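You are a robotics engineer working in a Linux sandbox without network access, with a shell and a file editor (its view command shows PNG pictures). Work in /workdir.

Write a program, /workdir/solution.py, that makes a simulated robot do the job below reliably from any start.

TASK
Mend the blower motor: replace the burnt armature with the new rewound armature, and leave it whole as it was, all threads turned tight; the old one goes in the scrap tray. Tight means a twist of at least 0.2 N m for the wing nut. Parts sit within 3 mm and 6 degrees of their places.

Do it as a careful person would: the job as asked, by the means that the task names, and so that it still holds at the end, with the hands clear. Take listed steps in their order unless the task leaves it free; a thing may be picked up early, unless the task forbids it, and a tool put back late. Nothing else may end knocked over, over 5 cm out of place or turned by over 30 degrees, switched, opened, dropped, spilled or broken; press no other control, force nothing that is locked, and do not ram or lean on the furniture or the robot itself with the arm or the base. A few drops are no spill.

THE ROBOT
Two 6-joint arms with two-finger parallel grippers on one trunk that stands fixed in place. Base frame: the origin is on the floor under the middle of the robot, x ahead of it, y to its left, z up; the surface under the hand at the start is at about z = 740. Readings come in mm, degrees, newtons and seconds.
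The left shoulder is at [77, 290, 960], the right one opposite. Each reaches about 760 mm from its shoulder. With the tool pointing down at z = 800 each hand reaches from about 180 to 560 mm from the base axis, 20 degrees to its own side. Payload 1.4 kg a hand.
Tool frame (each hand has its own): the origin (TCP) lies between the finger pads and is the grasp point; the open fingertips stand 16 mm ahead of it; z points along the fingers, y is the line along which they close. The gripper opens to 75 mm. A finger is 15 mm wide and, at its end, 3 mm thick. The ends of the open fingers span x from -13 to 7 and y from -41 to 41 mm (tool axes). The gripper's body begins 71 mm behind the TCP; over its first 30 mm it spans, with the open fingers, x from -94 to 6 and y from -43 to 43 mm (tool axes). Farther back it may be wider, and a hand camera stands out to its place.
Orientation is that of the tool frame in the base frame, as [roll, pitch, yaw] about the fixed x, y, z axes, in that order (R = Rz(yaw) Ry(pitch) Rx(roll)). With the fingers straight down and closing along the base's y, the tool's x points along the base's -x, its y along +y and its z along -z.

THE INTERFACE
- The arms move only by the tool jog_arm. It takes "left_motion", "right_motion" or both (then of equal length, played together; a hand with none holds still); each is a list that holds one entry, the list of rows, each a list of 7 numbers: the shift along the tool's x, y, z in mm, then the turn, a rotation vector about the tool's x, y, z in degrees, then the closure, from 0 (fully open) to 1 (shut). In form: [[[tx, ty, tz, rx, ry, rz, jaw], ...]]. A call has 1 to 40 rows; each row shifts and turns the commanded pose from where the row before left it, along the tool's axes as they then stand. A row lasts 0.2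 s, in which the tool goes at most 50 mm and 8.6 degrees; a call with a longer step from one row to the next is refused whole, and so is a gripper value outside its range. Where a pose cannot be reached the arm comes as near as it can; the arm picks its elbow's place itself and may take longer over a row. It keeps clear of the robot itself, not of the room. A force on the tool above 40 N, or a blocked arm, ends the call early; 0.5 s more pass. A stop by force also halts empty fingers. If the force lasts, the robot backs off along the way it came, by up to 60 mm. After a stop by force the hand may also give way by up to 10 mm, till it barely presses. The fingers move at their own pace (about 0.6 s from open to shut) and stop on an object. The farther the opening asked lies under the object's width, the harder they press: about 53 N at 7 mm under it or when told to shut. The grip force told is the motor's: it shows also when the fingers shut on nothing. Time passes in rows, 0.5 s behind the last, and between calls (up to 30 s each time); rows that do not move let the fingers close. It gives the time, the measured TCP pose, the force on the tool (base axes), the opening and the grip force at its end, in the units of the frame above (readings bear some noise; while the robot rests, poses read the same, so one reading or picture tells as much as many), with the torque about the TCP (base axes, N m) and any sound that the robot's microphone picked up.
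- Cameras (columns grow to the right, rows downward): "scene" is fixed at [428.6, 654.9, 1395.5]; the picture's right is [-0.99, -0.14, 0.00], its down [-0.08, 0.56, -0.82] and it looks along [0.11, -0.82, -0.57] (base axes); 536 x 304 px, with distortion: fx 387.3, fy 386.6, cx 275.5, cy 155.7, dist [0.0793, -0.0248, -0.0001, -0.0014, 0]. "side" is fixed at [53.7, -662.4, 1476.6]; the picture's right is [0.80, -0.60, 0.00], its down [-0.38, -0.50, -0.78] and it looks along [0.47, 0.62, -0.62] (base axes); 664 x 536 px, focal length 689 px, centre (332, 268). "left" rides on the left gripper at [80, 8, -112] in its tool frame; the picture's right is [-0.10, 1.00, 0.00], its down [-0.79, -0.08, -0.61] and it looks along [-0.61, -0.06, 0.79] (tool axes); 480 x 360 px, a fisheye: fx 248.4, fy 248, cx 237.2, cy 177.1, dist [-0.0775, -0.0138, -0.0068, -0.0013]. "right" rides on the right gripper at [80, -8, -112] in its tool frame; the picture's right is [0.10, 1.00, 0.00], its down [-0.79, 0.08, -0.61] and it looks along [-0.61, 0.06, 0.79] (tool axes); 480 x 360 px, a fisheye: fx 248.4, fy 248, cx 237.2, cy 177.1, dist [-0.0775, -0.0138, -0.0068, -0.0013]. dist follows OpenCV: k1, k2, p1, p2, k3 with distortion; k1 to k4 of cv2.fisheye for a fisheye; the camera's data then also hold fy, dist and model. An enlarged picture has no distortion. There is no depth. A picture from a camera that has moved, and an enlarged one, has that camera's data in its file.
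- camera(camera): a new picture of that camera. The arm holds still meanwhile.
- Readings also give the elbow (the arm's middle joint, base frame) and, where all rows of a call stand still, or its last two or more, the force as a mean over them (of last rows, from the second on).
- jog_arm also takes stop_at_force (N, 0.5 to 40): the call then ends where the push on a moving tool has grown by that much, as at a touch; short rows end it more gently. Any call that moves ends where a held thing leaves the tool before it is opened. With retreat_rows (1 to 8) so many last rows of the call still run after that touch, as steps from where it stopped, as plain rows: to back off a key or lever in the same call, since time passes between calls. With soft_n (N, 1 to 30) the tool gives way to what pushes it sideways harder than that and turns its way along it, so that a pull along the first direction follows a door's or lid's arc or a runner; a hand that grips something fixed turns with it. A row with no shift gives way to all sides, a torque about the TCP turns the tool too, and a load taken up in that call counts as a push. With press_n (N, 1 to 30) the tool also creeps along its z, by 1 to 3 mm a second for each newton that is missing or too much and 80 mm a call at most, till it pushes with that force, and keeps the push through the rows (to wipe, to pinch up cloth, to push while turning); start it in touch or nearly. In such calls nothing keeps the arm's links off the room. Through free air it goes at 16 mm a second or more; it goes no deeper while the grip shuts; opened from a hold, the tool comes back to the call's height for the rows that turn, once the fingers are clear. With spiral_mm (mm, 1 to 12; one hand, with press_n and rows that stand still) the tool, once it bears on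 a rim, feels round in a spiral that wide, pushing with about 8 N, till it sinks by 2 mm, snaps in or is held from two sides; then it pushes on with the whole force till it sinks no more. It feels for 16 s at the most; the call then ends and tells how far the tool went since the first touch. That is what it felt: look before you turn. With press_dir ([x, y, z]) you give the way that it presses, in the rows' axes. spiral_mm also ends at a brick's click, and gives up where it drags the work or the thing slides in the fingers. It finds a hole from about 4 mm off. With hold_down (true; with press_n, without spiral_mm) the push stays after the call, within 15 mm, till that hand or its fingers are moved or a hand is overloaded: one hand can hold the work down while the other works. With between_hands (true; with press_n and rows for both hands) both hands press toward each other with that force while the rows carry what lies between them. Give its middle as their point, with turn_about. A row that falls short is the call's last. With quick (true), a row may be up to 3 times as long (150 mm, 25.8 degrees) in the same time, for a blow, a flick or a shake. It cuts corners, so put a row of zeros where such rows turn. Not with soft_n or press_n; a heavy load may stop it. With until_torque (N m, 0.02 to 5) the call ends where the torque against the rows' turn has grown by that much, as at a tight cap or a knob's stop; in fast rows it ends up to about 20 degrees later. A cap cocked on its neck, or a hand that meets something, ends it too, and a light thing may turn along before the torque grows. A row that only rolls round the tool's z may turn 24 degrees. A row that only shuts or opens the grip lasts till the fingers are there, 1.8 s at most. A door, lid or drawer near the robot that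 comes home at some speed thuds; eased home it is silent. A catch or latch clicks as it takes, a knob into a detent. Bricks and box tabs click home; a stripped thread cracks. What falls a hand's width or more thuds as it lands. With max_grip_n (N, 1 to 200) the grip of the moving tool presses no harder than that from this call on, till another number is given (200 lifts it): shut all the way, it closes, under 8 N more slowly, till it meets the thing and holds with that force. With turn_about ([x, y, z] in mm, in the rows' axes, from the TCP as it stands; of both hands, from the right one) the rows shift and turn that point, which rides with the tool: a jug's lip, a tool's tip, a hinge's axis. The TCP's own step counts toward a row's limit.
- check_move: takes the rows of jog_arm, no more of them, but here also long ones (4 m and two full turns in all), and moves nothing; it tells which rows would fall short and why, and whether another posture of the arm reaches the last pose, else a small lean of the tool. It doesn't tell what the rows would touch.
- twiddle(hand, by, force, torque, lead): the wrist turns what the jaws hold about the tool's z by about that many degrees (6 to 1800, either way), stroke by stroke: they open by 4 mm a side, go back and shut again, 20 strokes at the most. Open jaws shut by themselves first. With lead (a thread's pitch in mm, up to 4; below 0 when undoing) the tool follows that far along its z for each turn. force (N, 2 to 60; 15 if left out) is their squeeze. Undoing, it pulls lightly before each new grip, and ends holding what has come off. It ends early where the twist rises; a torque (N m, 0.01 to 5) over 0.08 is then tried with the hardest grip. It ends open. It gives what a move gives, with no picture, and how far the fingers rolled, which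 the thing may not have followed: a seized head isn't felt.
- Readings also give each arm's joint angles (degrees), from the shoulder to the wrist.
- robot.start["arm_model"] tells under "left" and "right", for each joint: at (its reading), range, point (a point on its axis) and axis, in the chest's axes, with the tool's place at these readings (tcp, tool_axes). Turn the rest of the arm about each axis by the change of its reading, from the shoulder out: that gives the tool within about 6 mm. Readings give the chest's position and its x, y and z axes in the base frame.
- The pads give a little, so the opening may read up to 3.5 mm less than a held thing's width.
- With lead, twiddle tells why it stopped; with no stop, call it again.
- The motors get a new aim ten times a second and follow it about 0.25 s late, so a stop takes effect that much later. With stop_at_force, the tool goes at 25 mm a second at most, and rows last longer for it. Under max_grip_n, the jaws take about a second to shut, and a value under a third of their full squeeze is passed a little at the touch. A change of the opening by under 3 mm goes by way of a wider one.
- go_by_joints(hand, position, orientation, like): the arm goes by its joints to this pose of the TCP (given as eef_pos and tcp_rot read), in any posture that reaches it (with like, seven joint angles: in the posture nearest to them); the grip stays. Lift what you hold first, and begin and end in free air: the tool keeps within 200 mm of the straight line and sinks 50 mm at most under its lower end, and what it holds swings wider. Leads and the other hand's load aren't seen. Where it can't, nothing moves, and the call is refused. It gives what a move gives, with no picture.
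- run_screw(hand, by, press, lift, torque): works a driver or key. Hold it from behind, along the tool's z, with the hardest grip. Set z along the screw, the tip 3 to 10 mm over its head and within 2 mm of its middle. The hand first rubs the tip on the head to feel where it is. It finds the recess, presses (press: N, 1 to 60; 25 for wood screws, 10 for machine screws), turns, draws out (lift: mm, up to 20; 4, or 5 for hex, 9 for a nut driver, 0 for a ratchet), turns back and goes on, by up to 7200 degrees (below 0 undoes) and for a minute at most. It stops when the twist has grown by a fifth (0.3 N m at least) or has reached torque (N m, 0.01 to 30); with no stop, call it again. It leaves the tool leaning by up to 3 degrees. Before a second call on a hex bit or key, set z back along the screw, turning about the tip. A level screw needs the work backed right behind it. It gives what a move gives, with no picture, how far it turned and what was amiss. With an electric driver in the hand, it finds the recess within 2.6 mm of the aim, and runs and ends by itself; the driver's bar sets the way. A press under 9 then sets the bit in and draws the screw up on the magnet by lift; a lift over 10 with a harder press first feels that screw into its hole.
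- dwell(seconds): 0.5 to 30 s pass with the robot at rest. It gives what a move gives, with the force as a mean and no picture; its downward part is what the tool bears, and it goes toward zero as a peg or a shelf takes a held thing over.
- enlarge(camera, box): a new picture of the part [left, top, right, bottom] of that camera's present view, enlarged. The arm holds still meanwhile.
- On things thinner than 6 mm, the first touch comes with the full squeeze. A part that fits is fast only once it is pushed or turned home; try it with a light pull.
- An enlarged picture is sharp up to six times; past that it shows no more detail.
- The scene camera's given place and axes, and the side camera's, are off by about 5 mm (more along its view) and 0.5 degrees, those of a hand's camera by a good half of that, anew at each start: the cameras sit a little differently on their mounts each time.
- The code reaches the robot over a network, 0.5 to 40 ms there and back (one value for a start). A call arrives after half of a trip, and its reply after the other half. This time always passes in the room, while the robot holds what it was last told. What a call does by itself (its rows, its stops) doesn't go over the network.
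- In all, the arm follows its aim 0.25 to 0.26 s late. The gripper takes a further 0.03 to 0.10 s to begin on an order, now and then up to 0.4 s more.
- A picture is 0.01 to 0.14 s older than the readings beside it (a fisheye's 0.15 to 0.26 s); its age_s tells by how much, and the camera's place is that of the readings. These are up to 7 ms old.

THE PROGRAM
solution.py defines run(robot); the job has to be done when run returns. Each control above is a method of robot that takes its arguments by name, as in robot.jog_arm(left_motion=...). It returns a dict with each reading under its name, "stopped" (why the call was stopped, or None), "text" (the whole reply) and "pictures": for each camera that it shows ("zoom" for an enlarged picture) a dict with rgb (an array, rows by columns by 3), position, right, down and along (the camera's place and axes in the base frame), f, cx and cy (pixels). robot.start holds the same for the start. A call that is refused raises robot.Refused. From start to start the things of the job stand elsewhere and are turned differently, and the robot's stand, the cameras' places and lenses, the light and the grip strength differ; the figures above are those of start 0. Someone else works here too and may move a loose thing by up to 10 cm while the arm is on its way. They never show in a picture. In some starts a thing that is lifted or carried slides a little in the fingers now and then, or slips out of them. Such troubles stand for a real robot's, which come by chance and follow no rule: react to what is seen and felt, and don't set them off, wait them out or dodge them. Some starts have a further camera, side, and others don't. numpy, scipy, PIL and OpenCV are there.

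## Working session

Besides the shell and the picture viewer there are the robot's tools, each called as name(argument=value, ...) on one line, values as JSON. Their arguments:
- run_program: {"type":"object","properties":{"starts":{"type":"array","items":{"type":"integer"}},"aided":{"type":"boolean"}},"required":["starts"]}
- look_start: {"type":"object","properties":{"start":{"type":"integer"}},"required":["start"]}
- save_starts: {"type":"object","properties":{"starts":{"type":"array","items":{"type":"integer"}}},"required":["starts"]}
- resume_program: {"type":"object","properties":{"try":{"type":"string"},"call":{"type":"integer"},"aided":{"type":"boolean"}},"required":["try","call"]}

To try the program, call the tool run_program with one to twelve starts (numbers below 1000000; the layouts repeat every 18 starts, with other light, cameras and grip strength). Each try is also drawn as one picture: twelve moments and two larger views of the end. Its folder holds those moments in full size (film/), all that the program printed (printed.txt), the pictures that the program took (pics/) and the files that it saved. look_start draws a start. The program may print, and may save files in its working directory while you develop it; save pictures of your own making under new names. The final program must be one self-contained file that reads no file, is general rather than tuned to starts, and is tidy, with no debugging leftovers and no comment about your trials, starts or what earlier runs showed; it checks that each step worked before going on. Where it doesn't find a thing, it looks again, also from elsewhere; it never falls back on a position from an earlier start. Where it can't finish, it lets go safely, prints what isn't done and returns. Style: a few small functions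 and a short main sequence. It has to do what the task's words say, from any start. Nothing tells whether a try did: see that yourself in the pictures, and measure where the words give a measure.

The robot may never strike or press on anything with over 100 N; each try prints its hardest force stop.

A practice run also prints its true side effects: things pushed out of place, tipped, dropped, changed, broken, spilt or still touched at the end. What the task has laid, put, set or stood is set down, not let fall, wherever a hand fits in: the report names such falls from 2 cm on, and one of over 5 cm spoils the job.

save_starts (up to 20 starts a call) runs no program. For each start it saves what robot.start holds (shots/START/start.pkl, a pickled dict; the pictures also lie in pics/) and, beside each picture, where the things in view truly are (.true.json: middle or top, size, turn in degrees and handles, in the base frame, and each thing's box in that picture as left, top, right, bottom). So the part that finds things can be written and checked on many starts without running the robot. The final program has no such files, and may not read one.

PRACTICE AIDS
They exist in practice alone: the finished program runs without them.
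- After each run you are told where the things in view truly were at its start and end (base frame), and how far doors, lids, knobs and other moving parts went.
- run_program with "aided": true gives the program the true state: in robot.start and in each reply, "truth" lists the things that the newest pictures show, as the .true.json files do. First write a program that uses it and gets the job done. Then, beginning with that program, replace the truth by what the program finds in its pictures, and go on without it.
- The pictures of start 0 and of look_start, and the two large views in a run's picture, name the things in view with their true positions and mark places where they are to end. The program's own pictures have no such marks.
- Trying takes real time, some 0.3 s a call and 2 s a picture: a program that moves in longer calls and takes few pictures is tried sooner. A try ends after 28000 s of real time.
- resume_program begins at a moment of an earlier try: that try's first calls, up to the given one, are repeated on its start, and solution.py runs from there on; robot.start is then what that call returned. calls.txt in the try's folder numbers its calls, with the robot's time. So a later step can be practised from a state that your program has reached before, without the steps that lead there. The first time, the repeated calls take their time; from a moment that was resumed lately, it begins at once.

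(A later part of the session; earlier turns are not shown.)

```bash
cd /workdir; cat src/d_arm.py src/e_bench.py
```

```text
# ---------------------------------------------------------------- the arms

class Arm:
    """One arm. Joint angles q are those of the readings; true(q) tells where the tool then really is."""
    JOINTS = [0, 1, 3, 4, 5, 6]
    MID = np.array([25, 45, 60, 60, 90, 0.])
    # How far a command has to lead each joint before friction lets it move.
    STICK = np.array([.15, .65, .45, .4, .27, .33])
    STIFFNESS = np.array([1.4, 1.4, 1.4, .175, .175, .175])  # N m per degree
    # Spread of the reading errors: pose in base axes, pose in tool axes, joint offsets, sag per N m.
    DOUBT = np.r_[5, 5, 5, 2, 2, 2, 2, 2, 2, 1, 1, 1, [2] * 6, 0, .2, .2, .5, .5, .5]

    def __init__(self, robot, side):
        self.robot, self.side, self.outward = robot, side, 1 if side == "left" else -1
        start = robot.start
        model = start["arm_model"][side]
        chest = frame(start["chest position"]) @ from_axes(start["chest axes"])
        self.zero, self.range, points, axes = (np.array(model[k])[self.JOINTS] for k in ("at", "range", "point", "axis"))
        self.range[2, 0] = 34  # with a straighter elbow, friction reads as a large force
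        self.points, self.axes = apply(chest, points), axes @ chest[:3, :3].T / norm(axes, axis=1)[:, None]
        self.tool = chest @ frame(model["tcp"]) @ from_axes(model["tool_axes"])
        self.errors, self.load, self.weight = np.zeros(len(self.DOUBT)), None, 0
        self.read(start)
        self.command, self.bias, self.jaw = self.chain(self.q)[0], np.zeros(6), min(self.opening, 75)
        self.lens = lens = start["pictures"][side]
        self.mount = inv(self.pose) @ frame(lens["position"]) @ from_axes([lens[k] for k in ("right", "down", "along")])
        self.looked_from, self.mount_fit, self.steady = self.q, 0, True

    def chain(self, q):
        """Tool pose, Jacobian and weight torques of the faultless arm."""
        turns = frame(turn=(q - self.zero)[..., None] * self.axes)
        turns[..., :3, 3] = self.points - (turns[..., :3, :3] @ self.points[..., None])[..., 0]
        for j in range(1, 6):
            turns[..., j, :, :] = turns[..., j - 1, :, :] @ turns[..., j, :, :]
        T = turns[..., 5, :, :] @ self.tool
        points = (turns[..., :3, :3] @ self.points[..., None])[..., 0] + turns[..., :3, 3]
        axes = (turns[..., :3, :3] @ self.axes[..., None])[..., 0]
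        J = np.concatenate([np.radians(np.cross(axes, T[..., None, :3, 3] - points)), axes], -1).swapaxes(-1, -2)
        masses = ((points[..., 2:3, :], 2), (points[..., 3:4, :], 3), (apply(T, np.array([[-45, 0, -140.]])), 6))
        torque = sum((np.cross(at - points, (0, 0, -.01)) * axes).sum(-1) * (np.arange(6) < n) for at, n in masses)
        return T, J, torque

    def true(self, q, torque=None):
        e = self.errors
        bent = q + e[12:18] + e[18:24] * (self.chain(q)[2] if torque is None else torque)
        return moved(self.chain(bent)[0] @ frame(e[6:9], e[9:12]), e[:6])

    @property
    def pose(self):
        return self.true(self.q)

    @property
    def sensitivity(self):
        """How the true pose changes with the reading errors."""
        T, J, torque = self.chain(self.q)
        return np.hstack([np.eye(6), np.kron(np.eye(2), T[:3, :3]), J, J * torque])

    def solve(self, T):
        """Joint angles that bring the tool truly to T, or near; and how far inside their range they lie (-1: short)."""
        q = np.broadcast_to(self.MID, T.shape[:-2] + (6,))
        weight = np.array([1, 1, 1, 4, 4, 4])
        for _ in range(12):
            _, J, torque = self.chain(q)
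            J, miss = J * weight[:, None], gap(self.true(q, torque), T) * weight
            step = np.linalg.solve(J.swapaxes(-1, -2) @ J + .01 * np.eye(6), J.swapaxes(-1, -2) @ miss[..., None])[..., 0]
            q = np.clip(q + step / np.maximum(1, abs(step).max(-1, keepdims=True) / 30), *(self.range + [1, -1]).T)
        return q, np.where(norm(miss, axis=-1) < 1, abs(q[..., None] - self.range).min((-1, -2)), -1)

    def trace(self, poses):
        path, ease = self.solve(poses)
        if np.min(ease) < 0:
            raise Trouble(f"the {self.side} arm cannot follow a path")
        return path

    def line(self, T, mm=20, degrees=6):
        """Joint angles along the straight line to T, a row apart."""
        start = self.pose
        step = gap(start, T)
        rows = int(max(norm(step[:3]) / mm, norm(step[3:]) / degrees)) + 1
        return self.trace(moved(start, np.outer(np.arange(1, rows + 1) / rows, step)))

    def climb(self, T, level):
        """Joint angles that raise the tool from T to a level: straight up while it can, then from the shoulder."""
        path, ease = self.solve(up(np.arange(0, max(level - T[2, 3], 0) + 1, 10)) @ T)
        for i in np.flatnonzero(np.minimum.accumulate(ease[1:]) < 3):
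            path[i + 1] = path[i] - (0, 1.1, 0, 0, 0, 0)
        return path

    def read(self, reply):
        value = lambda name: reply[f"{self.side}_{name}"]
        self.reply, self.opening, self.twist = reply, value("opening"), value("ft_torque")[2]
        T = frame(value("eef_pos"), Rotation.from_euler("xyz", value("tcp_rot"), degrees=True).as_rotvec(degrees=True))
        q = np.array(value("joint angles"))[self.JOINTS]
        near, J, _ = self.chain(q)
        self.q = q + np.linalg.solve(J.T @ J + np.eye(6), J.T @ gap(near, T))

    def send(self, commands, jaw=None, **options):
        """Play the commanded joint angles, a row each where that is allowed; then set the fingers."""
        rows, self.steady = [], False
        for T in self.chain(np.array(commands))[0]:
            step = gap(self.command, T)
            parts = int(max(norm(step[:3]) / 49, norm(step[3:]) / (25 if options.get("quick") else 8.5))) + 1
            for _ in range(parts):
                before, self.command = self.command, moved(self.command, step / parts)
                rows.append([*gap(np.eye(4), inv(before) @ self.command).tolist(), 1 - self.jaw / 75])
        if jaw is not None:
            self.jaw = jaw
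            rows.append([0] * 6 + [1 - jaw / 75])
        for i in range(0, len(rows), 40):
            self.read(self.robot.jog_arm(**{self.side + "_motion": [rows[i:i + 40]]}, **options))
            stopped = self.reply["stopped"] or "out of reach" in self.reply["text"] and "fell short"
            if stopped:
                self.read(self.robot.dwell(seconds=1))
            dropped = self.load if self.opening < 2 else None
            if dropped:
                dropped.put(NOWHERE)
                self.load, self.weight = None, 0
            if stopped:
                self.command = self.chain(self.holding(self.q))[0]
                state(self, "STOPPED " + str(stopped))
            if stopped or dropped:
                raise Trouble(f"the {dropped.name} slipped out" if dropped else f"the {self.side} arm {stopped}")

    def holding(self, q):
        """The command that keeps the soft joints at q, with the weight that they bear."""
        if not self.weight:
            return q + self.bias
        T, J, _ = self.chain(q)
        lever = T[..., :3, :3] @ apply(self.load.place, self.load.shape.middle[None])[0]
        rises = np.degrees(J[..., 2, :]) + np.cross(J[..., 3:, :].swapaxes(-1, -2), lever[..., None, :])[..., 2]
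        return q + self.bias + self.weight * rises / 1000 / self.STIFFNESS

    def follow(self, path, free=True, relax=True, urge=0, **options):
        """Lead the joints along a path, gently at both ends; in free air, learn from where they stop."""
        before = self.q
        if len(path) > 1 and not options.get("quick"):
            rows = max(len(path), abs(path[-1] - before).max() / 3.5)
            share = np.sin(np.linspace(0, np.pi / 2, int(1.5 * rows) + 2)[1:]) ** 2
            path = np.transpose([np.interp(share * len(path), range(len(path) + 1), joint) for joint in np.vstack([before, path]).T])
        steps = np.diff(np.vstack([before, path]), axis=0)
        ways = np.zeros_like(steps)
        for i, step in enumerate(steps):
            ways[i] = np.where(abs(step) > .02, np.sign(step), ways[i - 1] * (i > 0))
        commands = self.holding(path) + ways * (self.STICK + urge)
        self.send([*commands, commands[-1]] + [self.holding(path[-1])] * 2 * relax, **options)
        if free:
            self.bias += np.clip(path[-1] - self.q, -.5, .5) * .5 * (abs(self.q - before) > .15)

    def settle(self, T, within=1.0, tries=6):
        """Bring the tool to T through free air."""
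        q, urge = self.trace(T), np.zeros(6)
        lever = norm(self.chain(q)[1][:3], axis=0) + 1
        for _ in range(tries):
            if norm(gap(self.pose, T) * [1, 1, .5, .5, .5, .5]) < within:
                return
            before, aim = self.q, np.where(abs(q - self.q) * lever > .3 * within, q, self.q)
            self.follow(aim[None], urge=urge)
            urge = (urge + .15) * (abs(self.q - before) < abs(aim - before) / 3)

    def calm(self):
        """Wait until the arm has stopped swaying."""
        for _ in range(8):
            if not self.steady:
                before = self.q
                self.read(self.robot.dwell(seconds=.5))
                self.steady = abs(self.q - before).max() < .08
                self.steady or note("  sway", self.q - before)

    def grip(self, opening):
        self.send([self.holding(self.q)], opening)

    @property
    def hand(self):
        return [Thing("fingers", fingers(round(self.opening)), self.pose), Thing("palm", PALM, self.pose)]

    def look(self, points, margin=10):
        """An enlarged picture of the points from the hand's camera."""
        self.calm()
        eye, lens = self.pose @ self.mount, self.lens
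        seen = apply(inv(eye), points)
        radius = norm(seen[:, :2], axis=1)[:, None] + 1e-9
        angle = np.minimum(np.arctan2(radius, seen[:, 2:]), 1.1)
        pixels = np.clip(seen[:, :2] / radius * angle * (1 + lens["dist"][0] * angle ** 2) * lens["f"], -165, 165)
        half = np.clip(np.ptp(pixels, axis=0).max() / 2 + margin, 35, 165)
        middle = np.clip((pixels.min(0) + pixels.max(0)) / 2, half - 165, 165 - half) + [lens["cx"], lens["cy"]]
        box = np.clip(np.r_[middle - half, middle + half].round(), 0, np.tile(np.shape(lens["rgb"])[1::-1], 2))
        return Picture(self.robot.enlarge(camera=self.side, box=box.astype(int).tolist())["pictures"]["zoom"], eye)


# ---------------------------------------------------------------- what is where

STANDING = spread(12, 12, .3, .1, .1, 6)
WANDER = spread(.4, .4, .4, .1, .1, .1)
ABOVE_ALL = TABLE + 135
BRUSH = 4  # the fingers may come that much nearer to the table than to things
STAND_X, STAND_Z = 175, 865  # a hand has to keep ahead of the robot's stand, or above it


class Bench:
    """The things on the table and the arms. One Kalman filter places both from what the hands' cameras see."""

    def __init__(self, robot):
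        self.arms, self.Refused = [Arm(robot, "left"), Arm(robot, "right")], robot.Refused
        self.motor, self.rest, self.tray = Thing("motor", STATOR), Thing("rest", REST), Thing("scrap tray", TRAY)
        self.new, self.old = Thing("new armature", ARMATURE), Thing("burnt armature", ARMATURE, up(BEARING_Z), self.motor)
        self.bridge = Thing("brush bridge", BRIDGE, up(BRIDGE_Z), self.motor)
        self.nuts = [Thing("wing nut", NUT, frame((0, STUD_Y * s, NUT_Z), (0, 0, 90)), self.motor) for s in SIDES]
        self.new.seat, self.working = self.old.seat, None
        self.things = [self.motor, self.tray, self.rest, self.new, self.old, self.bridge, *self.nuts]
        sizes = [len(Arm.DOUBT)] * 2 + [6] * len(self.things)
        self.slots = {owner: slice(end - size, end) for owner, size, end in zip(self.arms + self.things, sizes, np.cumsum(sizes))}
        self.cov = np.diag(np.r_[Arm.DOUBT, Arm.DOUBT, np.zeros(6 * len(self.things))] ** 2)

    def others(self, *but):
        return [thing for thing in self.things if not thing.lost and thing not in but]

    def stand(self, thing, pose, doubt=STANDING):
        """Note that a thing now stands by itself, about there."""
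        thing.put(pose)
        slot = self.slots[thing]
        self.cov[slot], self.cov[:, slot] = 0, 0
        self.cov[slot, slot] = doubt

    def look(self, arm, *things, margin=10):
        first = slice(self.slots[arm].start, self.slots[arm].start + 6)
        self.cov[first, first] += WANDER * min(1 + norm(arm.q - arm.looked_from) / 15, 6)
        arm.looked_from = arm.q
        return arm.look(np.vstack([thing.corners for thing in things]), margin)

    def link(self, arm, thing):
        """How the thing's seen place about the TCP depends on all errors."""
        H = np.zeros((6, len(self.cov)))
        H[:, self.slots[arm]], H[:, self.slots[thing]] = -arm.sensitivity, np.eye(6)
        H[:3, self.slots[thing]][:, 3:] = np.radians(np.cross(np.eye(3), arm.pose[:3, 3] - thing.pose[:3, 3])).T
        return H

    def sight(self, arm, thing, picture, hunch=None):
        """Fit a thing that stands by itself, and correct all beliefs by it. Tells whether it was there."""
        H = self.link(arm, thing)
        doubt, own = H @ self.cov @ H.T, H[:, self.slots[thing]]
        scope = 4 * doubt if hunch is None else inv(inv(4 * doubt) + inv(own @ hunch @ own.T))
        step, score, info = fit(picture, thing.shape, thing.pose, self.others(thing) + arm.hand, scope, arm.pose[:3, 3])
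        note("sight", thing.name, step, round(score, 2), np.sqrt(np.diag(doubt)))
        if score < thing.shape.least_fit:
            snap("miss", picture, self.others(), arm.hand)
            return False
        gain = self.cov @ H.T @ inv(doubt + .3 * inv(info + 1e-4 * np.eye(6)))
        self.cov -= gain @ H @ self.cov
        self.cov = (self.cov + self.cov.T) / 2
        for owner, slot in self.slots.items():
            if owner in self.arms:
                owner.errors += gain[slot] @ step
            elif not owner.base:
                owner.place = moved(owner.place, gain[slot] @ step)
        picture.eye = arm.pose @ arm.mount
        return True

    def refine(self, arm, thing, picture, doubt, pivot=None, least_fit=None):
        """Fit a thing that rides on a base. Tells whether it was there."""
        pivot = thing.pose[:3, 3] if pivot is None else pivot
        step, score, _ = fit(picture, thing.shape, thing.pose, self.others(thing) + arm.hand, doubt, pivot)
        there = score >= (least_fit or thing.shape.least_fit)
        if there:
            thing.put(about(pivot, step) @ thing.pose, thing.base)
        note("refine", thing.name, step, round(score, 2), "place", gap(np.eye(4), thing.place))
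        snap("refine", picture, self.others(), arm.hand)
        return there

    def calibrate(self, arm):
        """Find how the hand's camera sits, from where it sees the fingers."""
        arm.grip(75)
        tips, palm = arm.hand
        picture = arm.look(apply(arm.pose, block((-25, 7), (-48, 48), (-25, 16))))
        step, score, _ = fit(picture, tips.shape, tips.pose, [palm], spread(3, 3, 3, .3, .3, .3), tips.pose[:3, 3])
        note("mount", arm.side, step, score)
        if score >= GOOD_FIT:
            arm.mount, arm.mount_fit = inv(moved(tips.pose, step)) @ picture.eye, score

    def clearance(self, points, *but):
        """How far each set of points keeps from the table, the robot's stand and the things."""
        x, z = points[..., 0], points[..., 2]
        least = np.minimum(z - TABLE + BRUSH, np.maximum(x - STAND_X, z - STAND_Z)).clip(max=FAR)
        for thing in self.others(*but):
            least = np.minimum(least, thing.shape.distance(apply(inv(thing.pose), points)) - thing.berth)
        return least.min(-1)

    def room(self, tools, opening, load=None, hold=None, but=()):
        """The clearance of a hand, and of the load that it holds so, at these tool poses."""
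        points = [shape.surface for shape in (fingers(round(opening)), PALM, WRIST)]
        if load:
            points.append(apply(load.place if hold is None else hold, load.shape.surface))
        return self.clearance(apply(tools, np.vstack(points)), load, *but)

    def travel(self, arm, T):
        """Take the hand, and its load, to T: up, across and down, as high as it takes to keep clear of things."""
        arm.trace(T)
        ends = np.array([arm.pose, T])
        heights, best = ends[:, 2, 3], (-np.inf, None)
        hanging = heights - apply(ends @ arm.load.place, arm.load.shape.corners)[..., 2].min(1) if arm.load else np.full(2, 16)
        lowest = np.clip(min(heights), ABOVE_ALL + hanging, 1040)
        for higher in np.arange(0, 1080 - max(lowest), 35):
            going, coming = map(arm.climb, ends, lowest + higher)
            across = np.linspace(going[-1], coming[-1], int(norm(going[-1] - coming[-1]) / 2) + 2)
            legs = [going[1:], across[1:], coming[::-1][1:]]
            tools = arm.true(np.vstack([arm.q, *legs]))
            room = self.room(tools, arm.opening, arm.load)
            needed = (room[[0, -1]] - 2 + .1 * norm(tools[:, None, :3, 3] - ends[:, :3, 3], axis=2)).min(1).clip(max=20)
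            best = max(best, ((room - needed).min(), legs), key=lambda way: way[0])
            if best[0] >= 0:
                break
        note("travel", arm.side, T[:3, 3], "level", (lowest + higher).round(), "spare", best[0].round(1), room[[0, -1]])
        if best[0] < -8:
            raise Trouble("no clear way")
        for leg in filter(len, best[1]):
            arm.follow(leg[::-3][::-1])
```

```bash
cd /workdir; cat src/f_search.py src/g_handle.py
```

```text
# ---------------------------------------------------------------- searching the table

def resting(shape, turn, floor=0):
    """The solid turned so, with its middle over the origin and its lowest point on the floor."""
    turned = turn @ frame(-shape.middle)
    return up(floor - apply(turned, shape.corners)[..., 2].min(-1)) @ turned


def tilted(*angles):
    """Turns that tilt a thing by each of these angles, in any direction."""
    return np.vstack([AROUND[::2] @ frame(turn=(angle, 0, 0)) for angle in angles])


AROUND = spin(np.arange(0, 360, 15))
NUT_TOPPLED = 120
CELL = 4
CELLS = np.mgrid[200:701:CELL, -520:521:CELL].transpose(1, 2, 0)
# A patch that gives a thing away: its colour against the table's (brightness, red over green and yellow over blue,
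# as log ratios), its height in the thing and its size; and the ways in which the thing may rest.
Looks = namedtuple("Looks", "tint height size turns")
LOOKS = {
    "motor": Looks((-.3, -.35, -.5), 7, 55, AROUND),
    "scrap tray": Looks((-.4, .9, .4), 10, 45, AROUND[:12]),
    "rest": Looks((.35, 0, .15), 13, 35, AROUND[:12]),
    "new armature": Looks((-.1, .3, .4), 58, 14, np.r_[AROUND[:1], tilted(90, 106)]),
    "burnt armature": Looks((-1.1, -.1, -.2), 45, 18, np.r_[AROUND[:1], tilted(90, 106)]),
    "brush bridge": Looks((-.2, 0, .6), 14, 9, AROUND[:12]),
    "wing nut": Looks((-.2, 0, .6), 8, 9, np.r_[AROUND[:12:2], tilted(NUT_TOPPLED, 90), tilted(90) @ spin(20), tilted(90) @ spin(-20)])}
LOOKOUTS = [(380, 90, 10), (380, 280, 10), (290, 180, 5), (440, 180, 20)]
HUNCH = spread(14, 14, 14, 4, 4, 9)


def sure_fit(thing):
    """The fit that it takes to believe in a thing where it was not expected."""
    return max(thing.shape.least_fit + .08, GOOD_FIT)


def park(bench, arm):
    home = pointing((270, 300 * arm.outward, 1020), 0, 10)
    if norm(gap(arm.pose, home)) > 30:
        bench.travel(arm, home)


def in_view(picture, thing, others):
    return picture.shows(apply(thing.pose, thing.shape.surface), others).mean() > .85


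def overlook(bench, arm, x, y, lean):
    """Give the table to one arm, and sight from a lookout what is in plain view. What is not there is lost."""
    park(bench, bench.arms[arm is bench.arms[0]])
    bench.travel(arm, pointing((x, y * arm.outward, 990), 0, lean))
    bench.working = arm
    if not arm.load and not arm.mount_fit:
        bench.calibrate(arm)
    for thing in bench.others():
        if not thing.base:
            picture = bench.look(arm, thing, margin=30)
            hiding = [other for other in bench.others(thing) if other.base is not thing] + arm.hand
            if thing is bench.motor:
                bench.sight(arm, thing, picture)
            elif in_view(picture, thing, hiding) and not bench.sight(arm, thing, picture):
                thing.put(NOWHERE)


def hunches(bench, arm, thing):
    """The lines of sight along which the hand's camera sees the thing's colour, the likeliest first."""
    looks = LOOKS[thing.name]
    points = np.insert(CELLS, 2, TABLE + looks.height, axis=2)
    picture = arm.look(points.reshape(-1, 3))
    seen = picture.shows(points.reshape(-1, 3), bench.others(thing) + arm.hand).reshape(CELLS.shape[:2])
    colour = 2 * np.log(cv2.remap(picture.smooth, picture.project(points).astype(np.float32), None, cv2.INTER_LINEAR) + .1)
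    colour = (colour - np.median(colour[seen], 0)) @ np.transpose([[1 / 3, 1 / 3, 1 / 3], [1, -1, 0], [.5, .5, -1]])
    weights = np.array([.4, 1, .8])
    like = seen * np.exp(-3 * (norm((colour - looks.tint) * weights, axis=2) / norm(looks.tint * weights)) ** 2)
    score = gaussian_filter(like, looks.size / CELL) - gaussian_filter(like, 2 * looks.size / CELL)
    peaks = (score == maximum_filter(score, 15)) & (score > max(.07, score.max() / 2))
    note("hunches", thing.name, points[peaks][:, :2].tolist(), score[peaks])
    keep("wide", picture, thing.name)
    return points[peaks][np.argsort(-score[peaks])[:3]] - picture.eye[:3, 3]


def spot(bench, arm, thing):
    """Look for a thing on the table by its colour, and confirm it by its outline."""
    looks, eye = LOOKS[thing.name], (arm.pose @ arm.mount)[:3, 3]
    for ray in hunches(bench, arm, thing):
        poses = resting(thing.shape, looks.turns, TABLE)
        patch = (poses @ up(looks.height))[:, :3, 3]
        poses = frame(eye + ray * (patch[:, 2:] - eye[2]) / ray[2] - patch) @ poses
        picture = bench.look(arm, *(Thing("", thing.shape, pose) for pose in poses))
        fits, twins = [], [other for other in bench.others(thing) if other.shape is thing.shape]
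        for pose in poses:
            thing.put(pose)
            step, score, _ = fit(picture, thing.shape, pose, bench.others(thing) + arm.hand, HUNCH, thing.middle)
            thing.put(about(thing.middle, step * [1, 1, 0, 0, 0, 1]) @ pose)
            fits.append((score * all(norm(thing.middle - twin.middle) > 10 for twin in twins), thing.pose))
        score, pose = max(fits, key=lambda found: found[0])
        thing.put(pose)
        apart = [other for other in bench.others(thing) if other.base is not thing]
        room = min([FAR] + [other.shape.distance(apply(inv(other.pose), thing.corners)).min() for other in apart])
        tilt = .1 if thing.pose[2, 2] > .99 and room > 10 else 3
        bench.stand(thing, thing.pose, spread(50, 50, .3 if room > 10 else 8, tilt, tilt, 20))
        note("  turns", [(int(i), round(float(fits[i][0]), 2)) for i in np.argsort([-f[0] for f in fits])[:5]], "in view", in_view(picture, thing, arm.hand), round(room))
        found = (score >= sure_fit(thing) and in_view(picture, thing, arm.hand) and room > -8
                 and bench.sight(arm, thing, picture, HUNCH) and bench.sight(arm, thing, bench.look(arm, thing)))
        snap("spot", picture, bench.others(), arm.hand)
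        if found:
            note("found", thing.name, thing.middle, thing.pose[:3, 2], heading(thing.pose).round())
            return
    thing.put(NOWHERE)


def spot_in_motor(bench, arm, thing):
    """Look for a part at its own place in the motor, unless another is there."""
    if thing.seat is None or any(other.seat is thing.seat and other.base is bench.motor for other in bench.things):
        return
    picture = bench.look(arm, Thing("", thing.shape, thing.seat, bench.motor), margin=15)
    for turn in AROUND[:12:2] if thing.shape is NUT else AROUND[:1]:
        thing.place, thing.base = thing.seat @ up(3) @ turn, bench.motor
        if bench.refine(arm, thing, picture, spread(1.5, 1.5, 4, 3, 3, 10 if thing.shape is NUT else 2), least_fit=sure_fit(thing)):
            return
    thing.put(NOWHERE)


def missing(bench):
    return [thing for thing in bench.things if thing.lost and thing is not bench.rest]


def take_stock(bench):
    """Look over the table, from one lookout after another until nothing is missing."""
    arms = sorted(bench.arms, key=lambda arm: arm is not bench.working)
    for post in LOOKOUTS:
        for arm in arms:
            overlook(bench, arm, *post)
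            for thing in bench.things:
                for look_for in (spot_in_motor, spot):
                    if thing.lost and not thing.base:
                        look_for(bench, arm, thing)
            if not missing(bench):
                return
    raise Trouble(f"cannot find the {missing(bench)[0].name}")


def engage(bench, arm):
    """Let this arm take over the work."""
    if arm is not bench.working:
        overlook(bench, arm, *LOOKOUTS[0])
    for thing in missing(bench):
        lose(bench, thing)


def lose(bench, thing):
    """Give up the belief in where a thing is. The motor is bolted down, so there only the doubt grows."""
    if thing is bench.motor:
        bench.stand(thing, thing.pose)
    else:
        thing.put(NOWHERE)
    raise Trouble(f"the {thing.name} is not where it was")


# ---------------------------------------------------------------- picking up and putting down

def grips(point, pad, yaws, leans):
    """Tool poses, in a thing's frame, that bring the tool's point pad to the thing's point."""
    yaws, leans = (a.ravel() for a in np.meshgrid(yaws, leans))
    return pointing(point, yaws, leans) @ frame(np.negative(pad))


def toppled_grips(pose):
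    """Grips on the wing tips of a nut that lies toppled there, with a corner of the fingertips just over the table."""
    under, yaws = (*(pose @ up(TIP_Z))[:2, 3], TABLE + .8), heading(pose) + np.array([90, 270])
    return inv(pose) @ np.vstack([grips(under, (np.clip(lean / 3, -6, 6.5), 0, 16), yaws, [lean]) for lean in range(-35, 51, 5)])


def lying(headings, tilts):
    """Turns that tilt an armature's top towards these headings, with any roll."""
    return np.vstack([spin(yaw) @ frame(turn=(0, tilt, 0)) @ AROUND[::3] for yaw in headings for tilt in tilts])


TIP_PAD, TIP_Z, HUB_PAD, HUB_Z = (0, 0, 5), 13.5, (2.5, 0, 13), 7.5
BACK = frame((0, 0, -45))
# Turns that leave a part the same; its grips; the opening on it and before it; its weight in N where that tells;
# and the ways to set it aside, the best first (a nut that is let go at a tilt of 35 degrees rights itself).
Handling = namedtuple("Handling", "alike grips width opening weight aside")
HANDLING = {
    ARMATURE: Handling(AROUND, grips((0, 0, 97), (0, 0, 9), [0], range(10, 91, 10)), 7.5, 36, 4, [lying((-20, 0, 20), (75, 90))]),
    BRIDGE: Handling(AROUND[:1], grips((0, 0, 4), (0, 0, 5), [90, 270], range(-20, 41, 5)), 29.5, 48, 0, [AROUND]),
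    NUT: Handling(AROUND[::12], grips((0, 0, TIP_Z), TIP_PAD, [90], range(-30, 66, 5)), 30.5, 48, 0,
                  [AROUND, tilted(25, -25), tilted(35, -35), tilted(NUT_TOPPLED)[6:8]])}


def rise(bench, thing, pose):
    """How far a thing has to rise from a pose to be clear of all else."""
    heights = np.arange(20, 121, 5)
    room = bench.clearance(apply(up(heights) @ pose, thing.shape.surface), thing)
    return heights[np.argmax(room >= min(15, room.max()))]


def merits(bench, arm, thing, poses, grips):
    """For each pose and grip: how easily the arm brings the thing there, or takes it from there."""
    tools = poses[:, None] @ grips
    ease = arm.solve(np.array([tools, tools @ BACK, up(rise(bench, thing, poses[0])) @ tools]))[1].min(0)
    return np.where(ease > 4, ease.clip(max=15) - 12 * tools[..., 2, 2] - 4 * tools[..., 0, 0], -np.inf)


def handiest(bench, thing, poses, grip, merit):
    """The best of the poses at which the hand has room, with its merit."""
    way_in = frame(np.outer(np.linspace(0, 1, 4), BACK[:3, 3]))
    for i in np.argsort(-merit)[:np.isfinite(merit).sum()]:
        if bench.room(poses[i] @ grip @ way_in, HANDLING[thing.shape].opening, but=[thing]).min() > 3:
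            return poses[i], merit[i]
    return None, -np.inf


def handiest_target(bench, arm, targets):
    """The best of the targets for the load as it is held; or None."""
    thing, grip = arm.load, inv(arm.load.place)
    merit = merits(bench, arm, thing, targets, grip[None])[:, 0] - .02 * norm(gap(thing.pose, targets)[:, 3:], axis=1)
    return handiest(bench, thing, targets, grip, merit)[0]


def plan(bench, thing, targets, arms=None, grips=None):
    """An arm and a grip that can take the thing to one of the targets; or None."""
    grips = HANDLING[thing.shape].grips if grips is None else grips
    starts, options, best = thing.pose @ HANDLING[thing.shape].alike, [], (-np.inf, None)
    for arm in arms or bench.arms:
        taking, giving = (merits(bench, arm, thing, poses, grips) for poses in (starts, targets))
        options += [(min(take.max(), give.max()), arm, grip, take, give) for grip, take, give in zip(grips, taking.T, giving.T)]
    for hope, arm, grip, take, give in sorted(options, key=lambda option: -option[0]):
        if hope > best[0]:
            start, merit = handiest(bench, thing, starts, grip, take)
            if merit > best[0]:
                merit = min(merit, handiest(bench, thing, targets, grip, give)[1])
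                best = max(best, (merit, (arm, inv(thing.pose) @ start @ grip)), key=lambda way: way[0])
    note("plan", thing.name, best[1] and (best[1][0].side, round(best[0], 1), "lean", round(np.degrees(np.arccos(-.9999 * best[1][1][2, 2])))))
    return best[1]


def see(bench, arm, thing):
    """Look at a thing that stands on the table or sits in another."""
    picture = bench.look(arm, thing, thing.base or thing, margin=15)
    if not bench.sight(arm, thing.base or thing, picture):
        lose(bench, thing.base or thing)
    if thing.base and not bench.refine(arm, thing, picture, spread(.7, .7, 1.5, 1.5, 1.5, 10)):
        lose(bench, thing)


def check_hold(bench, arm, picture=None):
    """Find how the load sits in the fingers, where it may have slid or swung."""
    thing, place = arm.load, arm.load.place
    picture = picture or bench.look(arm, thing, margin=20)
    for swing, doubt in ((0, 1), (0, 9), (30, 9), (-30, 9), (60, 9), (-60, 9)):
        thing.place = frame(turn=(0, swing, 0)) @ place
        if bench.refine(arm, thing, picture, doubt * spread(3, .5, 3, 1, 3, 2, axes=arm.pose), arm.pose[:3, 3]):
            return
    thing.place = place
    raise Trouble(f"cannot see how the {thing.name} sits in the hand")


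def lift(bench, arm):
    thing = arm.load
    top = up(rise(bench, thing, thing.pose)) @ arm.pose
    arm.follow(arm.line(top, 6), free=False)
    state(arm, "lifted", top)
    arm.settle(top, 4, 3)
    check_hold(bench, arm)


def pick(bench, thing, arm, grip):
    how, turned = HANDLING[thing.shape], thing.pose @ grip
    engage(bench, arm)
    tool = lambda: min(thing.pose @ how.alike @ grip, key=lambda T: norm(gap(T, turned)[3:]))
    arm.grip(how.opening)
    bench.travel(arm, tool() @ BACK)
    see(bench, arm, thing)
    arm.follow(arm.line(tool() @ up(-10), 10))
    see(bench, arm, thing)
    arm.settle(tool(), 1.2)
    state(arm, "at grip", tool())
    arm.grip(0)
    state(arm, "shut", tool())
    if abs(arm.opening - how.width) > 3:
        raise Trouble(f"missed the {thing.name}")
    thing.put(thing.pose, arm)
    arm.load, arm.weight = thing, how.weight
    lift(bench, arm)


def lower(bench, arm, base, places, hover=0, slack=5, beside=False):
    """Bring the load down to the handiest of the places (in the base's frame), to within slack; tell which that is.

    Where it has to enter something, it is aimed closely at the height hover. Beside its base, that need not be seen."""
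    engage(bench, arm)
    thing = arm.load
    target = handiest_target(bench, arm, base.pose @ places)
    if target is None:
        raise Trouble(f"no way to put the {thing.name} down")
    place = inv(base.pose) @ target
    note("lower", thing.name, "tool z", (target @ inv(thing.place))[:3, 2], "y", (target @ inv(thing.place))[:3, 1], "axis", target[:3, 2])
    tool = lambda height: up(height) @ base.pose @ place @ inv(thing.place)

    def aim():
        picture = bench.look(arm, thing, base)
        if not bench.sight(arm, base, picture) and not beside:
            lose(bench, base)
        check_hold(bench, arm, picture)
        note("  aim", gap(tool(0), arm.pose))

    bench.travel(arm, tool(rise(bench, thing, target)))
    aim()
    for _ in range(5 if hover else 1):
        if hover:
            arm.follow(arm.line(tool(hover), 5))
            arm.settle(tool(hover), 1.5)
            aim()
            arm.settle(tool(hover), .9)
            state(arm, "hover", tool(0))
        arm.follow(arm.line(tool(-6), 4), free=False, relax=False)
        state(arm, "down", tool(0))
        if gap(tool(0), arm.pose)[2] < slack:
            return place
    raise Trouble(f"the {thing.name} does not go home")


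def let_go(arm):
    """Leave the load to what it rests on, and draw the hand back."""
    thing, arm.load, arm.weight = arm.load, None, 0
    arm.send([arm.holding(arm.q)] * 3, HANDLING[thing.shape].opening)
    state(arm, "opened")
    arm.follow(arm.line(arm.pose @ BACK, 10))


def bare_spot(bench, thing):
    """A frame on a bare piece of the table near the motor; for an armature, between the arms."""
    middle = bench.motor.pose[:2, 3]
    spots = np.insert(np.mgrid[330:411:20, -290:251:10].reshape(2, -1).T + (0, middle[1]), 2, TABLE, axis=1)
    apart = np.min([norm(spots[:, None, :2] - other.corners[:, :2], axis=2).min(1) - 5 * other.berth
                    for other in bench.others(thing)], 0) - np.ptp(thing.shape.corners, axis=0).max() / 2
    room = np.minimum(apart, 10 + bench.room(up(36) @ pointing(spots, 0, 5), 48, but=[thing]))
    wish = (370, 0) if thing.shape is ARMATURE else middle + (-110, 40)
    return frame(spots[np.argmin(norm(spots[:, :2] - wish, axis=1) + 20 * (30 - room).clip(0))])


def get(bench, thing, targets, arms=None, grips=None):
    """Pick a thing up if a hand can bring it to one of the targets; tell whether it is now held so."""
    if thing.base not in bench.arms and (way := plan(bench, thing, targets, arms, grips)):
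        pick(bench, thing, *way)
    return thing.base in (arms or bench.arms) and handiest_target(bench, thing.base, targets) is not None


def set_aside(bench, wanted):
    """Put a thing, or else a nut that crowds it, on a bare piece of the table; and see where it comes to rest."""
    crowd = [nut for nut in bench.nuts if not (nut.base or wanted.base) and 0 < norm(nut.middle - wanted.middle) < 80]
    for thing, turns in [(thing, turns) for thing in [wanted] + crowd for turns in HANDLING[thing.shape].aside]:
        places = inv(bench.motor.pose) @ bare_spot(bench, thing) @ resting(thing.shape, turns)
        toppled = thing.shape is NUT and thing.pose[2, 2] < .5
        if get(bench, thing, bench.motor.pose @ places, grips=toppled_grips(thing.pose) if toppled else None):
            break
    else:
        raise Trouble(f"no way to set the {wanted.name} aside")
    arm = thing.base
    place = lower(bench, arm, bench.motor, places, beside=True)
    bench.stand(thing, bench.motor.pose @ place, spread(2, 2, .3, .1, .1, 4))
    let_go(arm)
    if place[2, 2] < .99 or not bench.sight(arm, thing, bench.look(arm, thing, margin=15)):
        thing.put(NOWHERE)
        take_stock(bench)


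def take(bench, thing, targets, arms=None, grips=None):
    """Get a thing into a hand that can bring it to one of the targets, if need be by way of a better place."""
    for _ in range(5):
        if get(bench, thing, targets, arms, grips):
            return thing.base
        set_aside(bench, thing)
    raise Trouble(f"no way to move the {thing.name}")
```

```bash
cd /workdir; cat src/h_nuts.py src/i_job.py dev/dbg.py dev/x18.py dev/lg.sh
```

```text
# ---------------------------------------------------------------- the wing nuts

PITCH, FREE_Z = 1.0, 104.9
TIGHT = .48  # N m as the wrist reads it, its own friction included


class Wrench:
    """Turns a nut on its stud stroke by stroke, gripping its wing tips or, a quarter turn on, its hub."""

    def __init__(self, bench, nut):
        self.bench, self.nut, self.tips = bench, nut, True
        self.stud = frame((0, SIDES[bench.nuts.index(nut)] * STUD_Y, 0))
        yaws, options = np.arange(-240, 241, 5.), []
        for arm in bench.arms:
            for self.lean in range(5, 41, 5):
                tools = self.tool(yaws, np.array([[NUT_Z], [STUD_TOP + 25]]), True)
                ease = arm.solve(tools)[1].min(0)
                ease[ease > 0] *= bench.room(tools[0, ease > 0], 45, but=[nut]) > 0
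                for sweep in (90, 180):
                    least = minimum_filter1d(ease, sweep // 5 + 3, mode="constant")
                    if least.max() > 4:
                        options.append((min(least.max(), 12) + sweep / 5 - self.lean / 2, arm, self.lean, sweep, yaws[least.argmax()]))
        if not options:
            raise Trouble("no arm can turn the wing nut")
        _, self.arm, self.lean, self.sweep, self.middle = max(options, key=lambda option: option[0])
        engage(bench, self.arm)
        note("wrench", self.arm.side, self.lean, self.sweep, self.middle, round(_ - self.sweep / 5 + self.lean / 2))

    def tool(self, yaw, height, tips):
        point = np.multiply.outer(np.maximum(height, NUT_Z + 3) + TIP_Z if tips else height + HUB_Z, (0, 0, 1))
        return self.bench.motor.pose @ self.stud @ pointing(point, yaw, self.lean) @ frame(np.negative(TIP_PAD if tips else HUB_PAD))

    @property
    def height(self):
        return self.nut.place[2, 3]

    @property
    def yaw(self):
        return self.middle + (heading(inv(self.bench.motor.pose) @ self.arm.pose) - self.middle) % 360 - 180

    def swing(self, end, gripping, step=15, **options):
        """Roll the hand round the stud: along the thread when gripping, else in an arch that clears the bridge."""
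        start = self.yaw
        share = np.linspace(0, 1, int(abs(end - start) / (step + .5)) + 2)[1:]
        rise = share * (end - start) * PITCH / 360 if gripping else np.minimum(4, 12 * (1 - share))
        tools = up(rise) @ self.tool(start + share * (end - start), self.height, self.tips)
        self.arm.follow(self.arm.trace(tools), free=not gripping, quick=step > 8, **options)

    def next_grip(self, way):
        """The yaw of the grip that allows the longest stroke this way round, and whether it is on the tips."""
        end = self.middle + way * self.sweep / 2
        across = heading(self.nut.place) + 90
        yaw = end - way * (self.sweep + 4 - (way * (across - end) + 4) % self.sweep)
        return yaw, abs((yaw - across + 90) % 180 - 90) < 45

    def come(self, way):
        """Bring the open hand over the nut and down round it."""
        yaw = self.next_grip(way)[0]
        self.arm.grip(45)
        self.bench.travel(self.arm, self.tool(yaw, self.height, True) @ BACK)
        see(self.bench, self.arm, self.nut)
        self.arm.follow(self.arm.line(up(8) @ self.tool(yaw, self.height, True), 10))
        see(self.bench, self.arm, self.nut)

    def grasp(self, way, look):
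        arm = self.arm
        yaw, self.tips = self.next_grip(way)
        self.swing(yaw, False)
        if look:
            see(self.bench, arm, self.nut)
        for higher in (0, 1.5, .5):
            tool = up(higher) @ self.tool(yaw, self.height, self.tips)
            arm.settle(tool, 2 if self.tips else 1.3)
            arm.grip(0)
            if abs(arm.opening - (30.5 if self.tips else 12.3)) < 1.5:
                return
            state(arm, f"bad grasp {yaw:.0f} {self.tips} z {self.height:.2f}", tool)
            arm.grip(45)
            see(self.bench, arm, self.nut)
        raise Trouble("missed the wing nut")

    def turn(self, by, **options):
        """Turn the gripped nut; tells how far it went."""
        before = self.yaw
        self.swing(before + by, True, **options)
        went = self.yaw - before
        self.nut.place = self.stud @ frame((0, 0, max(self.height + PITCH * went / 360, NUT_Z))) @ spin(heading(self.nut.place) + went)
        return went

    def stroke(self, way, **options):
        return self.turn(self.middle + way * self.sweep / 2 - self.yaw, **options)

    def comes_off(self):
        """Pull lightly, and tell whether the nut came along."""
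        arm, before = self.arm, self.arm.pose
        arm.follow(arm.line(up(13) @ before, 4), free=False, relax=False)
        state(arm, "pull", before)
        if (arm.pose - before)[2, 3] > 5:
            self.nut.place, self.nut.base, arm.load = inv(before) @ self.nut.pose, arm, self.nut
            return True
        arm.send([arm.holding(arm.q)])
        return False


def unscrew(bench, nut):
    """Ends with the nut lifted in a hand."""
    wrench = Wrench(bench, nut)
    wrench.come(1)
    for count in range(60):
        wrench.grasp(1, look=count % 4 == 1)
        wrench.stroke(1)
        if wrench.tips and wrench.height > FREE_Z - .45 and wrench.comes_off():
            check_hold(bench, wrench.arm)
            return
        wrench.arm.grip(45)
    raise Trouble("a wing nut does not come off")


def start_nut(wrench):
    """Take a nut from the table, set it on its stud and give it a first turn."""
    bench, arm, nut = wrench.bench, wrench.arm, wrench.nut
    grip = grips((0, 0, TIP_Z), TIP_PAD, [90], [wrench.lean])
    yaws = wrench.middle + wrench.sweep / 2 - np.arange(0, wrench.sweep - 59, 15)
    places = (inv(bench.motor.pose) @ wrench.tool(yaws, FREE_Z, True) @ inv(grip) @ HANDLING[NUT].alike[:, None]).reshape(-1, 4, 4)
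    take(bench, nut, bench.motor.pose @ places, [arm], grip)
    place = lower(bench, arm, bench.motor, places, hover=6, slack=1.2)
    nut.place, nut.base, arm.load = place, bench.motor, None
    wrench.stroke(-1)
    arm.grip(45)


def tighten(wrench):
    """Run a nut down its stud until the wrist feels the twist."""
    arm, end = wrench.arm, wrench.middle - wrench.sweep / 2
    for count in range(60):
        wrench.grasp(-1, look=count % 4 == 0)
        if wrench.height > NUT_Z + .65 + wrench.sweep / 360:
            wrench.stroke(-1)
        twists = [0]
        while wrench.yaw > end + 3 and min(twists[-2:]) < TIGHT:
            wrench.turn(-min(np.clip((TIGHT - twists[-1]) * 45, 6, 20), wrench.yaw - end + 3), step=5, relax=False)
            twists.append(arm.twist)
        note("twists", np.array(twists), round(wrench.height, 2))
        arm.grip(45)
        if min(twists[-2:]) >= TIGHT:
            arm.follow(arm.line(arm.pose @ BACK, 10))
            see(wrench.bench, arm, wrench.nut)
            if wrench.height > NUT_Z + 1:
                raise Trouble("a wing nut jams before it is down")
            return
    raise Trouble("a wing nut does not get tight")


# ---------------------------------------------------------------- the job

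IN_TRAY = resting(ARMATURE, lying(range(50, 131, 20), (80, 60, -60, -80)), 4)


def take_off(bench, thing):
    """Take a wing nut or the bridge off the motor and set it aside."""
    if thing.base is bench.motor and thing.shape is NUT:
        unscrew(bench, thing)
    if thing.base:
        set_aside(bench, thing)


def scrap(bench, old):
    """Lay the burnt armature in the tray, and see that it lies there."""
    tray = bench.tray
    while old.base or (abs(apply(inv(tray.pose), old.middle[None])) > (45, 70, 35)).any():
        arm = take(bench, old, tray.pose @ IN_TRAY)
        lower(bench, arm, tray, IN_TRAY)
        old.put(NOWHERE)
        let_go(arm)
        take_stock(bench)
    old.put(old.pose, tray)


def put_in(bench, thing):
    """Seat the new armature or the bridge in the motor."""
    places = thing.seat @ HANDLING[thing.shape].alike
    arm = take(bench, thing, bench.motor.pose @ places)
    thing.place, thing.base = lower(bench, arm, bench.motor, places, hover=37, slack=4), bench.motor
    let_go(arm)
    see(bench, arm, thing)
    if norm(gap(thing.seat, thing.place)[:3]) > 2.5 or thing.place[2, 2] < np.cos(np.radians(5)):
        raise Trouble(f"the {thing.name} is not home")


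def screw_on(bench, nut):
    wrench = Wrench(bench, nut)
    if nut.base is bench.motor:
        wrench.come(-1)
    else:
        start_nut(wrench)
    tighten(wrench)


def start_afresh(bench):
    """Free the fingers of whatever they do not carry, and look over the table."""
    for arm in bench.arms:
        if not arm.load and arm.opening < 35:
            arm.grip(arm.opening + 25)
    take_stock(bench)


def attempt(bench, step, *arguments):
    """Tells whether the step worked."""
    try:
        step(bench, *arguments)
        return True
    except (Trouble, bench.Refused, np.linalg.LinAlgError) as trouble:
        print(f"Trouble: {trouble}.")
        note("TROUBLE", len(CALLS), trouble)
        dump(bench, f"trouble{len(CALLS)}.pkl")
        return False


def persist(bench, step, thing):
    return any(attempt(bench, start_afresh) and attempt(bench, step, thing) for _ in range(6))


def withdraw(bench, arm):
    """Set down what the hand still holds, and take it clear of the work."""
    if arm.load:
        set_aside(bench, arm.load)
    park(bench, arm)


def mend(bench, first=0):
    steps = [("take off the first wing nut", take_off, bench.nuts[0]),
             ("take off the second wing nut", take_off, bench.nuts[1]),
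             ("take off the bridge", take_off, bench.bridge),
             ("put the burnt armature in the scrap tray", scrap, bench.old),
             ("put in the new armature", put_in, bench.new),
             ("put the bridge back", put_in, bench.bridge),
             ("tighten the first wing nut", screw_on, bench.nuts[0]),
             ("tighten the second wing nut", screw_on, bench.nuts[1])][first:]
    while steps and persist(bench, *steps[0][1:]):
        steps.pop(0)
        dump(bench, f"step{8 - len(steps)}.pkl")
    print("Not done: " + "; ".join(name for name, *_ in steps) + "." if steps else "The motor is mended.")
    for arm in bench.arms:
        any(attempt(bench, withdraw, arm) for _ in range(3))


import pickle, time, os, sys
np.set_printoptions(precision=2, suppress=True, linewidth=170)
def draw(picture, things, scale=1.5, hide=()):
    im=cv2.resize(np.ascontiguousarray(picture.rgb[:,:,::-1]),None,fx=scale,fy=scale,interpolation=cv2.INTER_CUBIC)
    for k,t in enumerate(things):
        if (t.shape.stuff=="vague").all(): continue
        uv=(picture.outline(t.shape,t.pose,[o for o in list(things)+list(hide) if o is not t],3)[1]+.5)*scale-.5
        for p in uv: cv2.circle(im,(int(p[0]*8),int(p[1]*8)),5,[(0,255,0),(255,0,255),(255,255,0),(0,0,255),(0,255,255)][k%5],-1,cv2.LINE_AA,3)
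    return im
LOG=open("log.txt","w") if os.path.exists("solution.py") and not os.path.exists("src") else None
def say(*a):
    print(*a,file=LOG,flush=True)
COUNT=[0]
def snap(tag,picture,things,hide=()):
    COUNT[0]+=1; cv2.imwrite(f"v{COUNT[0]:03d}_{tag}.jpg",draw(picture,things,1.25,hide))
def state(A,tag="",T=None):
    r=A.reply; h=A.side
    say(f"#{len(CALLS)} {r['t']:.0f}s",tag,"at",A.pose[:3,3],"" if T is None else gap(T,A.pose),"F",r[h+"_force"],"M",r[h+"_ft_torque"],"o",A.opening,r[h+"_grasp_force"],"q",A.q.round(0).astype(int),"b",A.bias)
def truth(robot):
    t=robot.start["truth"]; t=t["things"] if isinstance(t,dict) else t
    return {x["name"]:x for x in t}

CALLS=[]
class Spy:
    def __init__(s,robot):
        s.r=robot; s.start=robot.start; s.Refused=robot.Refused; s.f=open("calls.pkl","wb")
        pickle.dump({**s.start,"pictures":{k:{**p,"rgb":np.shape(p["rgb"])} for k,p in s.start.get("pictures",{}).items()}},open("start0.pkl","wb"))
    def __getattr__(s,name):
        def call(**kw):
            r=getattr(s.r,name)(**kw); CALLS.append(name)
            pickle.dump((name,kw,{k:v for k,v in r.items() if k!="pictures"}),s.f); s.f.flush()
            odd=[l for l in r["text"].split("\n") if not l.startswith(("t:","left_","right_","chest ","left joints allow","right joints allow","truth"))]
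            if odd and name not in ("enlarge","camera","check_move"): say("   !!",len(CALLS),name,odd)
            return r
        return call
note=say
def aided_start(robot,bench):
    t=truth(robot); M=frame((*t["brush bridge"]["centre"][:2],TABLE))
    bench.stand(bench.motor,M); bench.stand(bench.rest,M@frame((-2,-220,0))); bench.stand(bench.tray,M@frame((18,-420,0)))
    c=t["rewound armature"]["centre"]; bench.stand(bench.new,frame((c[0],c[1],c[2]-56)))
def dump(bench,name="bench.pkl"):
    owners=bench.arms+bench.things
    d={"cov":bench.cov,"calls":len(CALLS),"working":bench.working and bench.arms.index(bench.working),"arms":[{k:getattr(a,k) for k in ("errors","command","bias","jaw","weight","mount","mount_fit","looked_from")}|{"load":a.load and owners.index(a.load)} for a in bench.arms],
       "things":[(t.place,t.base and owners.index(t.base)) for t in bench.things]}
    pickle.dump(d,open(name,"wb")); say("DUMP",name,len(CALLS))
def restore(bench,blob):
    d=pickle.loads(blob); owners=bench.arms+bench.things; bench.cov=d["cov"]; bench.working=None if d["working"] is None else bench.arms[d["working"]]
    for a,v in zip(bench.arms,d["arms"]):
        for k,x in v.items(): setattr(a,k,x)
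        if a.load is not None: a.load=owners[a.load]
    for t,(p,b) in zip(bench.things,d["things"]): t.place=p; t.base=None if b is None else owners[b]
def resumed(robot):
    now=robot.start; start=pickle.loads(START)
    for p in start["pictures"].values(): p["rgb"]=np.zeros(p["rgb"],np.uint8)
    robot=Spy(robot); robot.start=start; bench=Bench(robot); restore(bench,BLOB)
    r=robot.dwell(seconds=.5); CALLS.extend([0]*pickle.loads(BLOB)["calls"])
    for a in bench.arms: a.read(r)
    return bench
def keep(tag,picture,name=""):
    COUNT[0]+=1; cv2.imwrite(f"v{COUNT[0]:03d}_{tag}_{name.replace(' ','_')}.jpg",picture.rgb[::-1,::-1,::-1])
if LOG:
    _fit=fit; FITS=open("fits.pkl","wb"); LASTPIC=[None]
    NAMES={id(v):k for k,v in dict(STATOR=STATOR,BRIDGE=BRIDGE,NUT=NUT,ARMATURE=ARMATURE,REST=REST,TRAY=TRAY,PALM=PALM).items()}
    def fit(picture,shape,pose,others,cov,pivot):
        out=_fit(picture,shape,pose,others,cov,pivot)
        name=lambda s:NAMES.get(id(s)) or int(round(2*s.corners[0][1]*-1+.6))
        pic=None if picture is LASTPIC[0] else (cv2.imencode(".png",picture.rgb)[1],picture.focal,picture.centre); LASTPIC[0]=picture
        pickle.dump(dict(call=len(CALLS),pic=pic,eye=picture.eye,shape=name(shape),pose=pose,others=[(name(o.shape),o.pose) for o in others],cov=cov,pivot=pivot,step=out[0],score=out[1],who=sys._getframe(1).f_code.co_name+"<"+sys._getframe(2).f_code.co_name),FITS); FITS.flush()
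        return out

def drop(bench, nut, height, tilt):
    S = bare_spot(bench, nut)
    arm = take(bench, nut, S @ AROUND, [bench.arms[0]], grips((0, 0, TIP_Z), TIP_PAD, [90], [5]))
    bench.travel(arm, up(height) @ S @ frame(turn=(0, 0, 30 * tilt)) @ pointing((0, 0, 25), 0, tilt * 5))
    nut.put(NOWHERE); arm.load = None
    arm.grip(48); note("DROPPED", height)


def run(robot):
    bench = resumed(robot)
    nut = bench.nuts[1]
    for k, height in enumerate((60, 100, 150, 40, 120)):
        if not persist(bench, lambda b, n: drop(b, n, height, k % 3), nut):
            break
#!/bin/sh
sed 's/ q \[.*//; s/  */ /g; s/\[ /[/g; s/ \]/]/g' runs/$1/log.txt | sed -E 's/^(sight.*\] [0-9.]+) \[.*/\1/'
```

```bash
cd /workdir; sed -i 's/"right joints allow","truth"))\]/"right joints allow","truth")) and "stops so far" not in l]/' dev/dbg.py; grep -n "stops so far" dev/dbg.py | cut -c1-80; ls runs | tail -5; sh dev/lg.sh 043_start70 | grep -v "stops so far" | grep -n -B6 "TROUBLE" | cut -c1-220 | head -70
```

```text
34:            odd=[l for l in r["text"].split("\n") if not l.startswith(("t:","
040_start70
040_start73
041_start70
042_start70
043_start70
20-plan wing nut None
21-plan wing nut None
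22-plan wing nut None
23-plan wing nut ('left', np.float64(30.9), 'lean', 1)
24-travel left [330.05 351.05 803.95] level [891. 891.] spare 2.0 [25. 13.52]
25-sight wing nut [-2.16 -2.94 0.96 0.07 -0.04 0.13] 0.38
26:TROUBLE 202 the wing nut is not where it was
--
68-plan wing nut None
69-plan wing nut None
70-plan wing nut ('left', np.float64(29.0), 'lean', 119)
71-travel left [335.86 377.93 801.8] level [891. 891.] spare 2.0 [12.98 21.02]
72-sight wing nut [2.31 1.15 -2.27 -4.61 1.36 5.61] 0.57
73-sight wing nut [-0.72 0.67 1.67 -0.33 0.66 1.46] 0.52
74:TROUBLE 247 the wing nut is not where it was
--
95-plan wing nut None
96-plan wing nut None
97-plan wing nut ('left', np.float64(29.0), 'lean', 119)
98-travel left [336.16 374.72 801.8] level [891. 891.] spare 2.3 [25. 22.28]
99-sight wing nut [0.3 1.13 0.79 -1.04 1.19 0.19] 0.79
100-sight wing nut [0.14 0.03 0.29 -0.44 0.2 -0.58] 0.52
101:TROUBLE 267 the wing nut is not where it was
--
122-plan wing nut None
123-plan wing nut None
124-plan wing nut ('left', np.float64(29.0), 'lean', 118)
125-travel left [336.09 374.77 801.8] level [891. 891.] spare 2.2 [25. 22.25]
126-sight wing nut [0.19 -0.25 0.73 -0.89 0.93 -0.] 0.78
127-sight wing nut [1.21 -0.35 -1.57 0.54 0.64 -0.37] 0.53
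128:TROUBLE 287 the wing nut is not where it was
--
150-plan wing nut None
151-plan wing nut ('left', np.float64(29.0), 'lean', 118)
152-travel left [336.1 374.91 801.8] level [891. 891.] spare 2.2 [25. 22.22]
153-sight wing nut [0.29 0.45 0.46 -1.05 1.01 0.26] 0.8
154-sight wing nut [0.34 -0.43 -0.35 0.03 0.3 -0.18] 0.56
155-#309 616s STOPPED stopped in row 3 (left hand): the force on the tool passed its limit at 40 N (the readings are from after the stop); the commanded pose is now the measured one at [336.38 374.84 759.79] F [-0.4, 0.5
156:TROUBLE 309 the left arm stopped in row 3 (left hand): the force on the tool passed its limit at 40 N (the readings are from after the stop); the commanded pose is now the measured one
```

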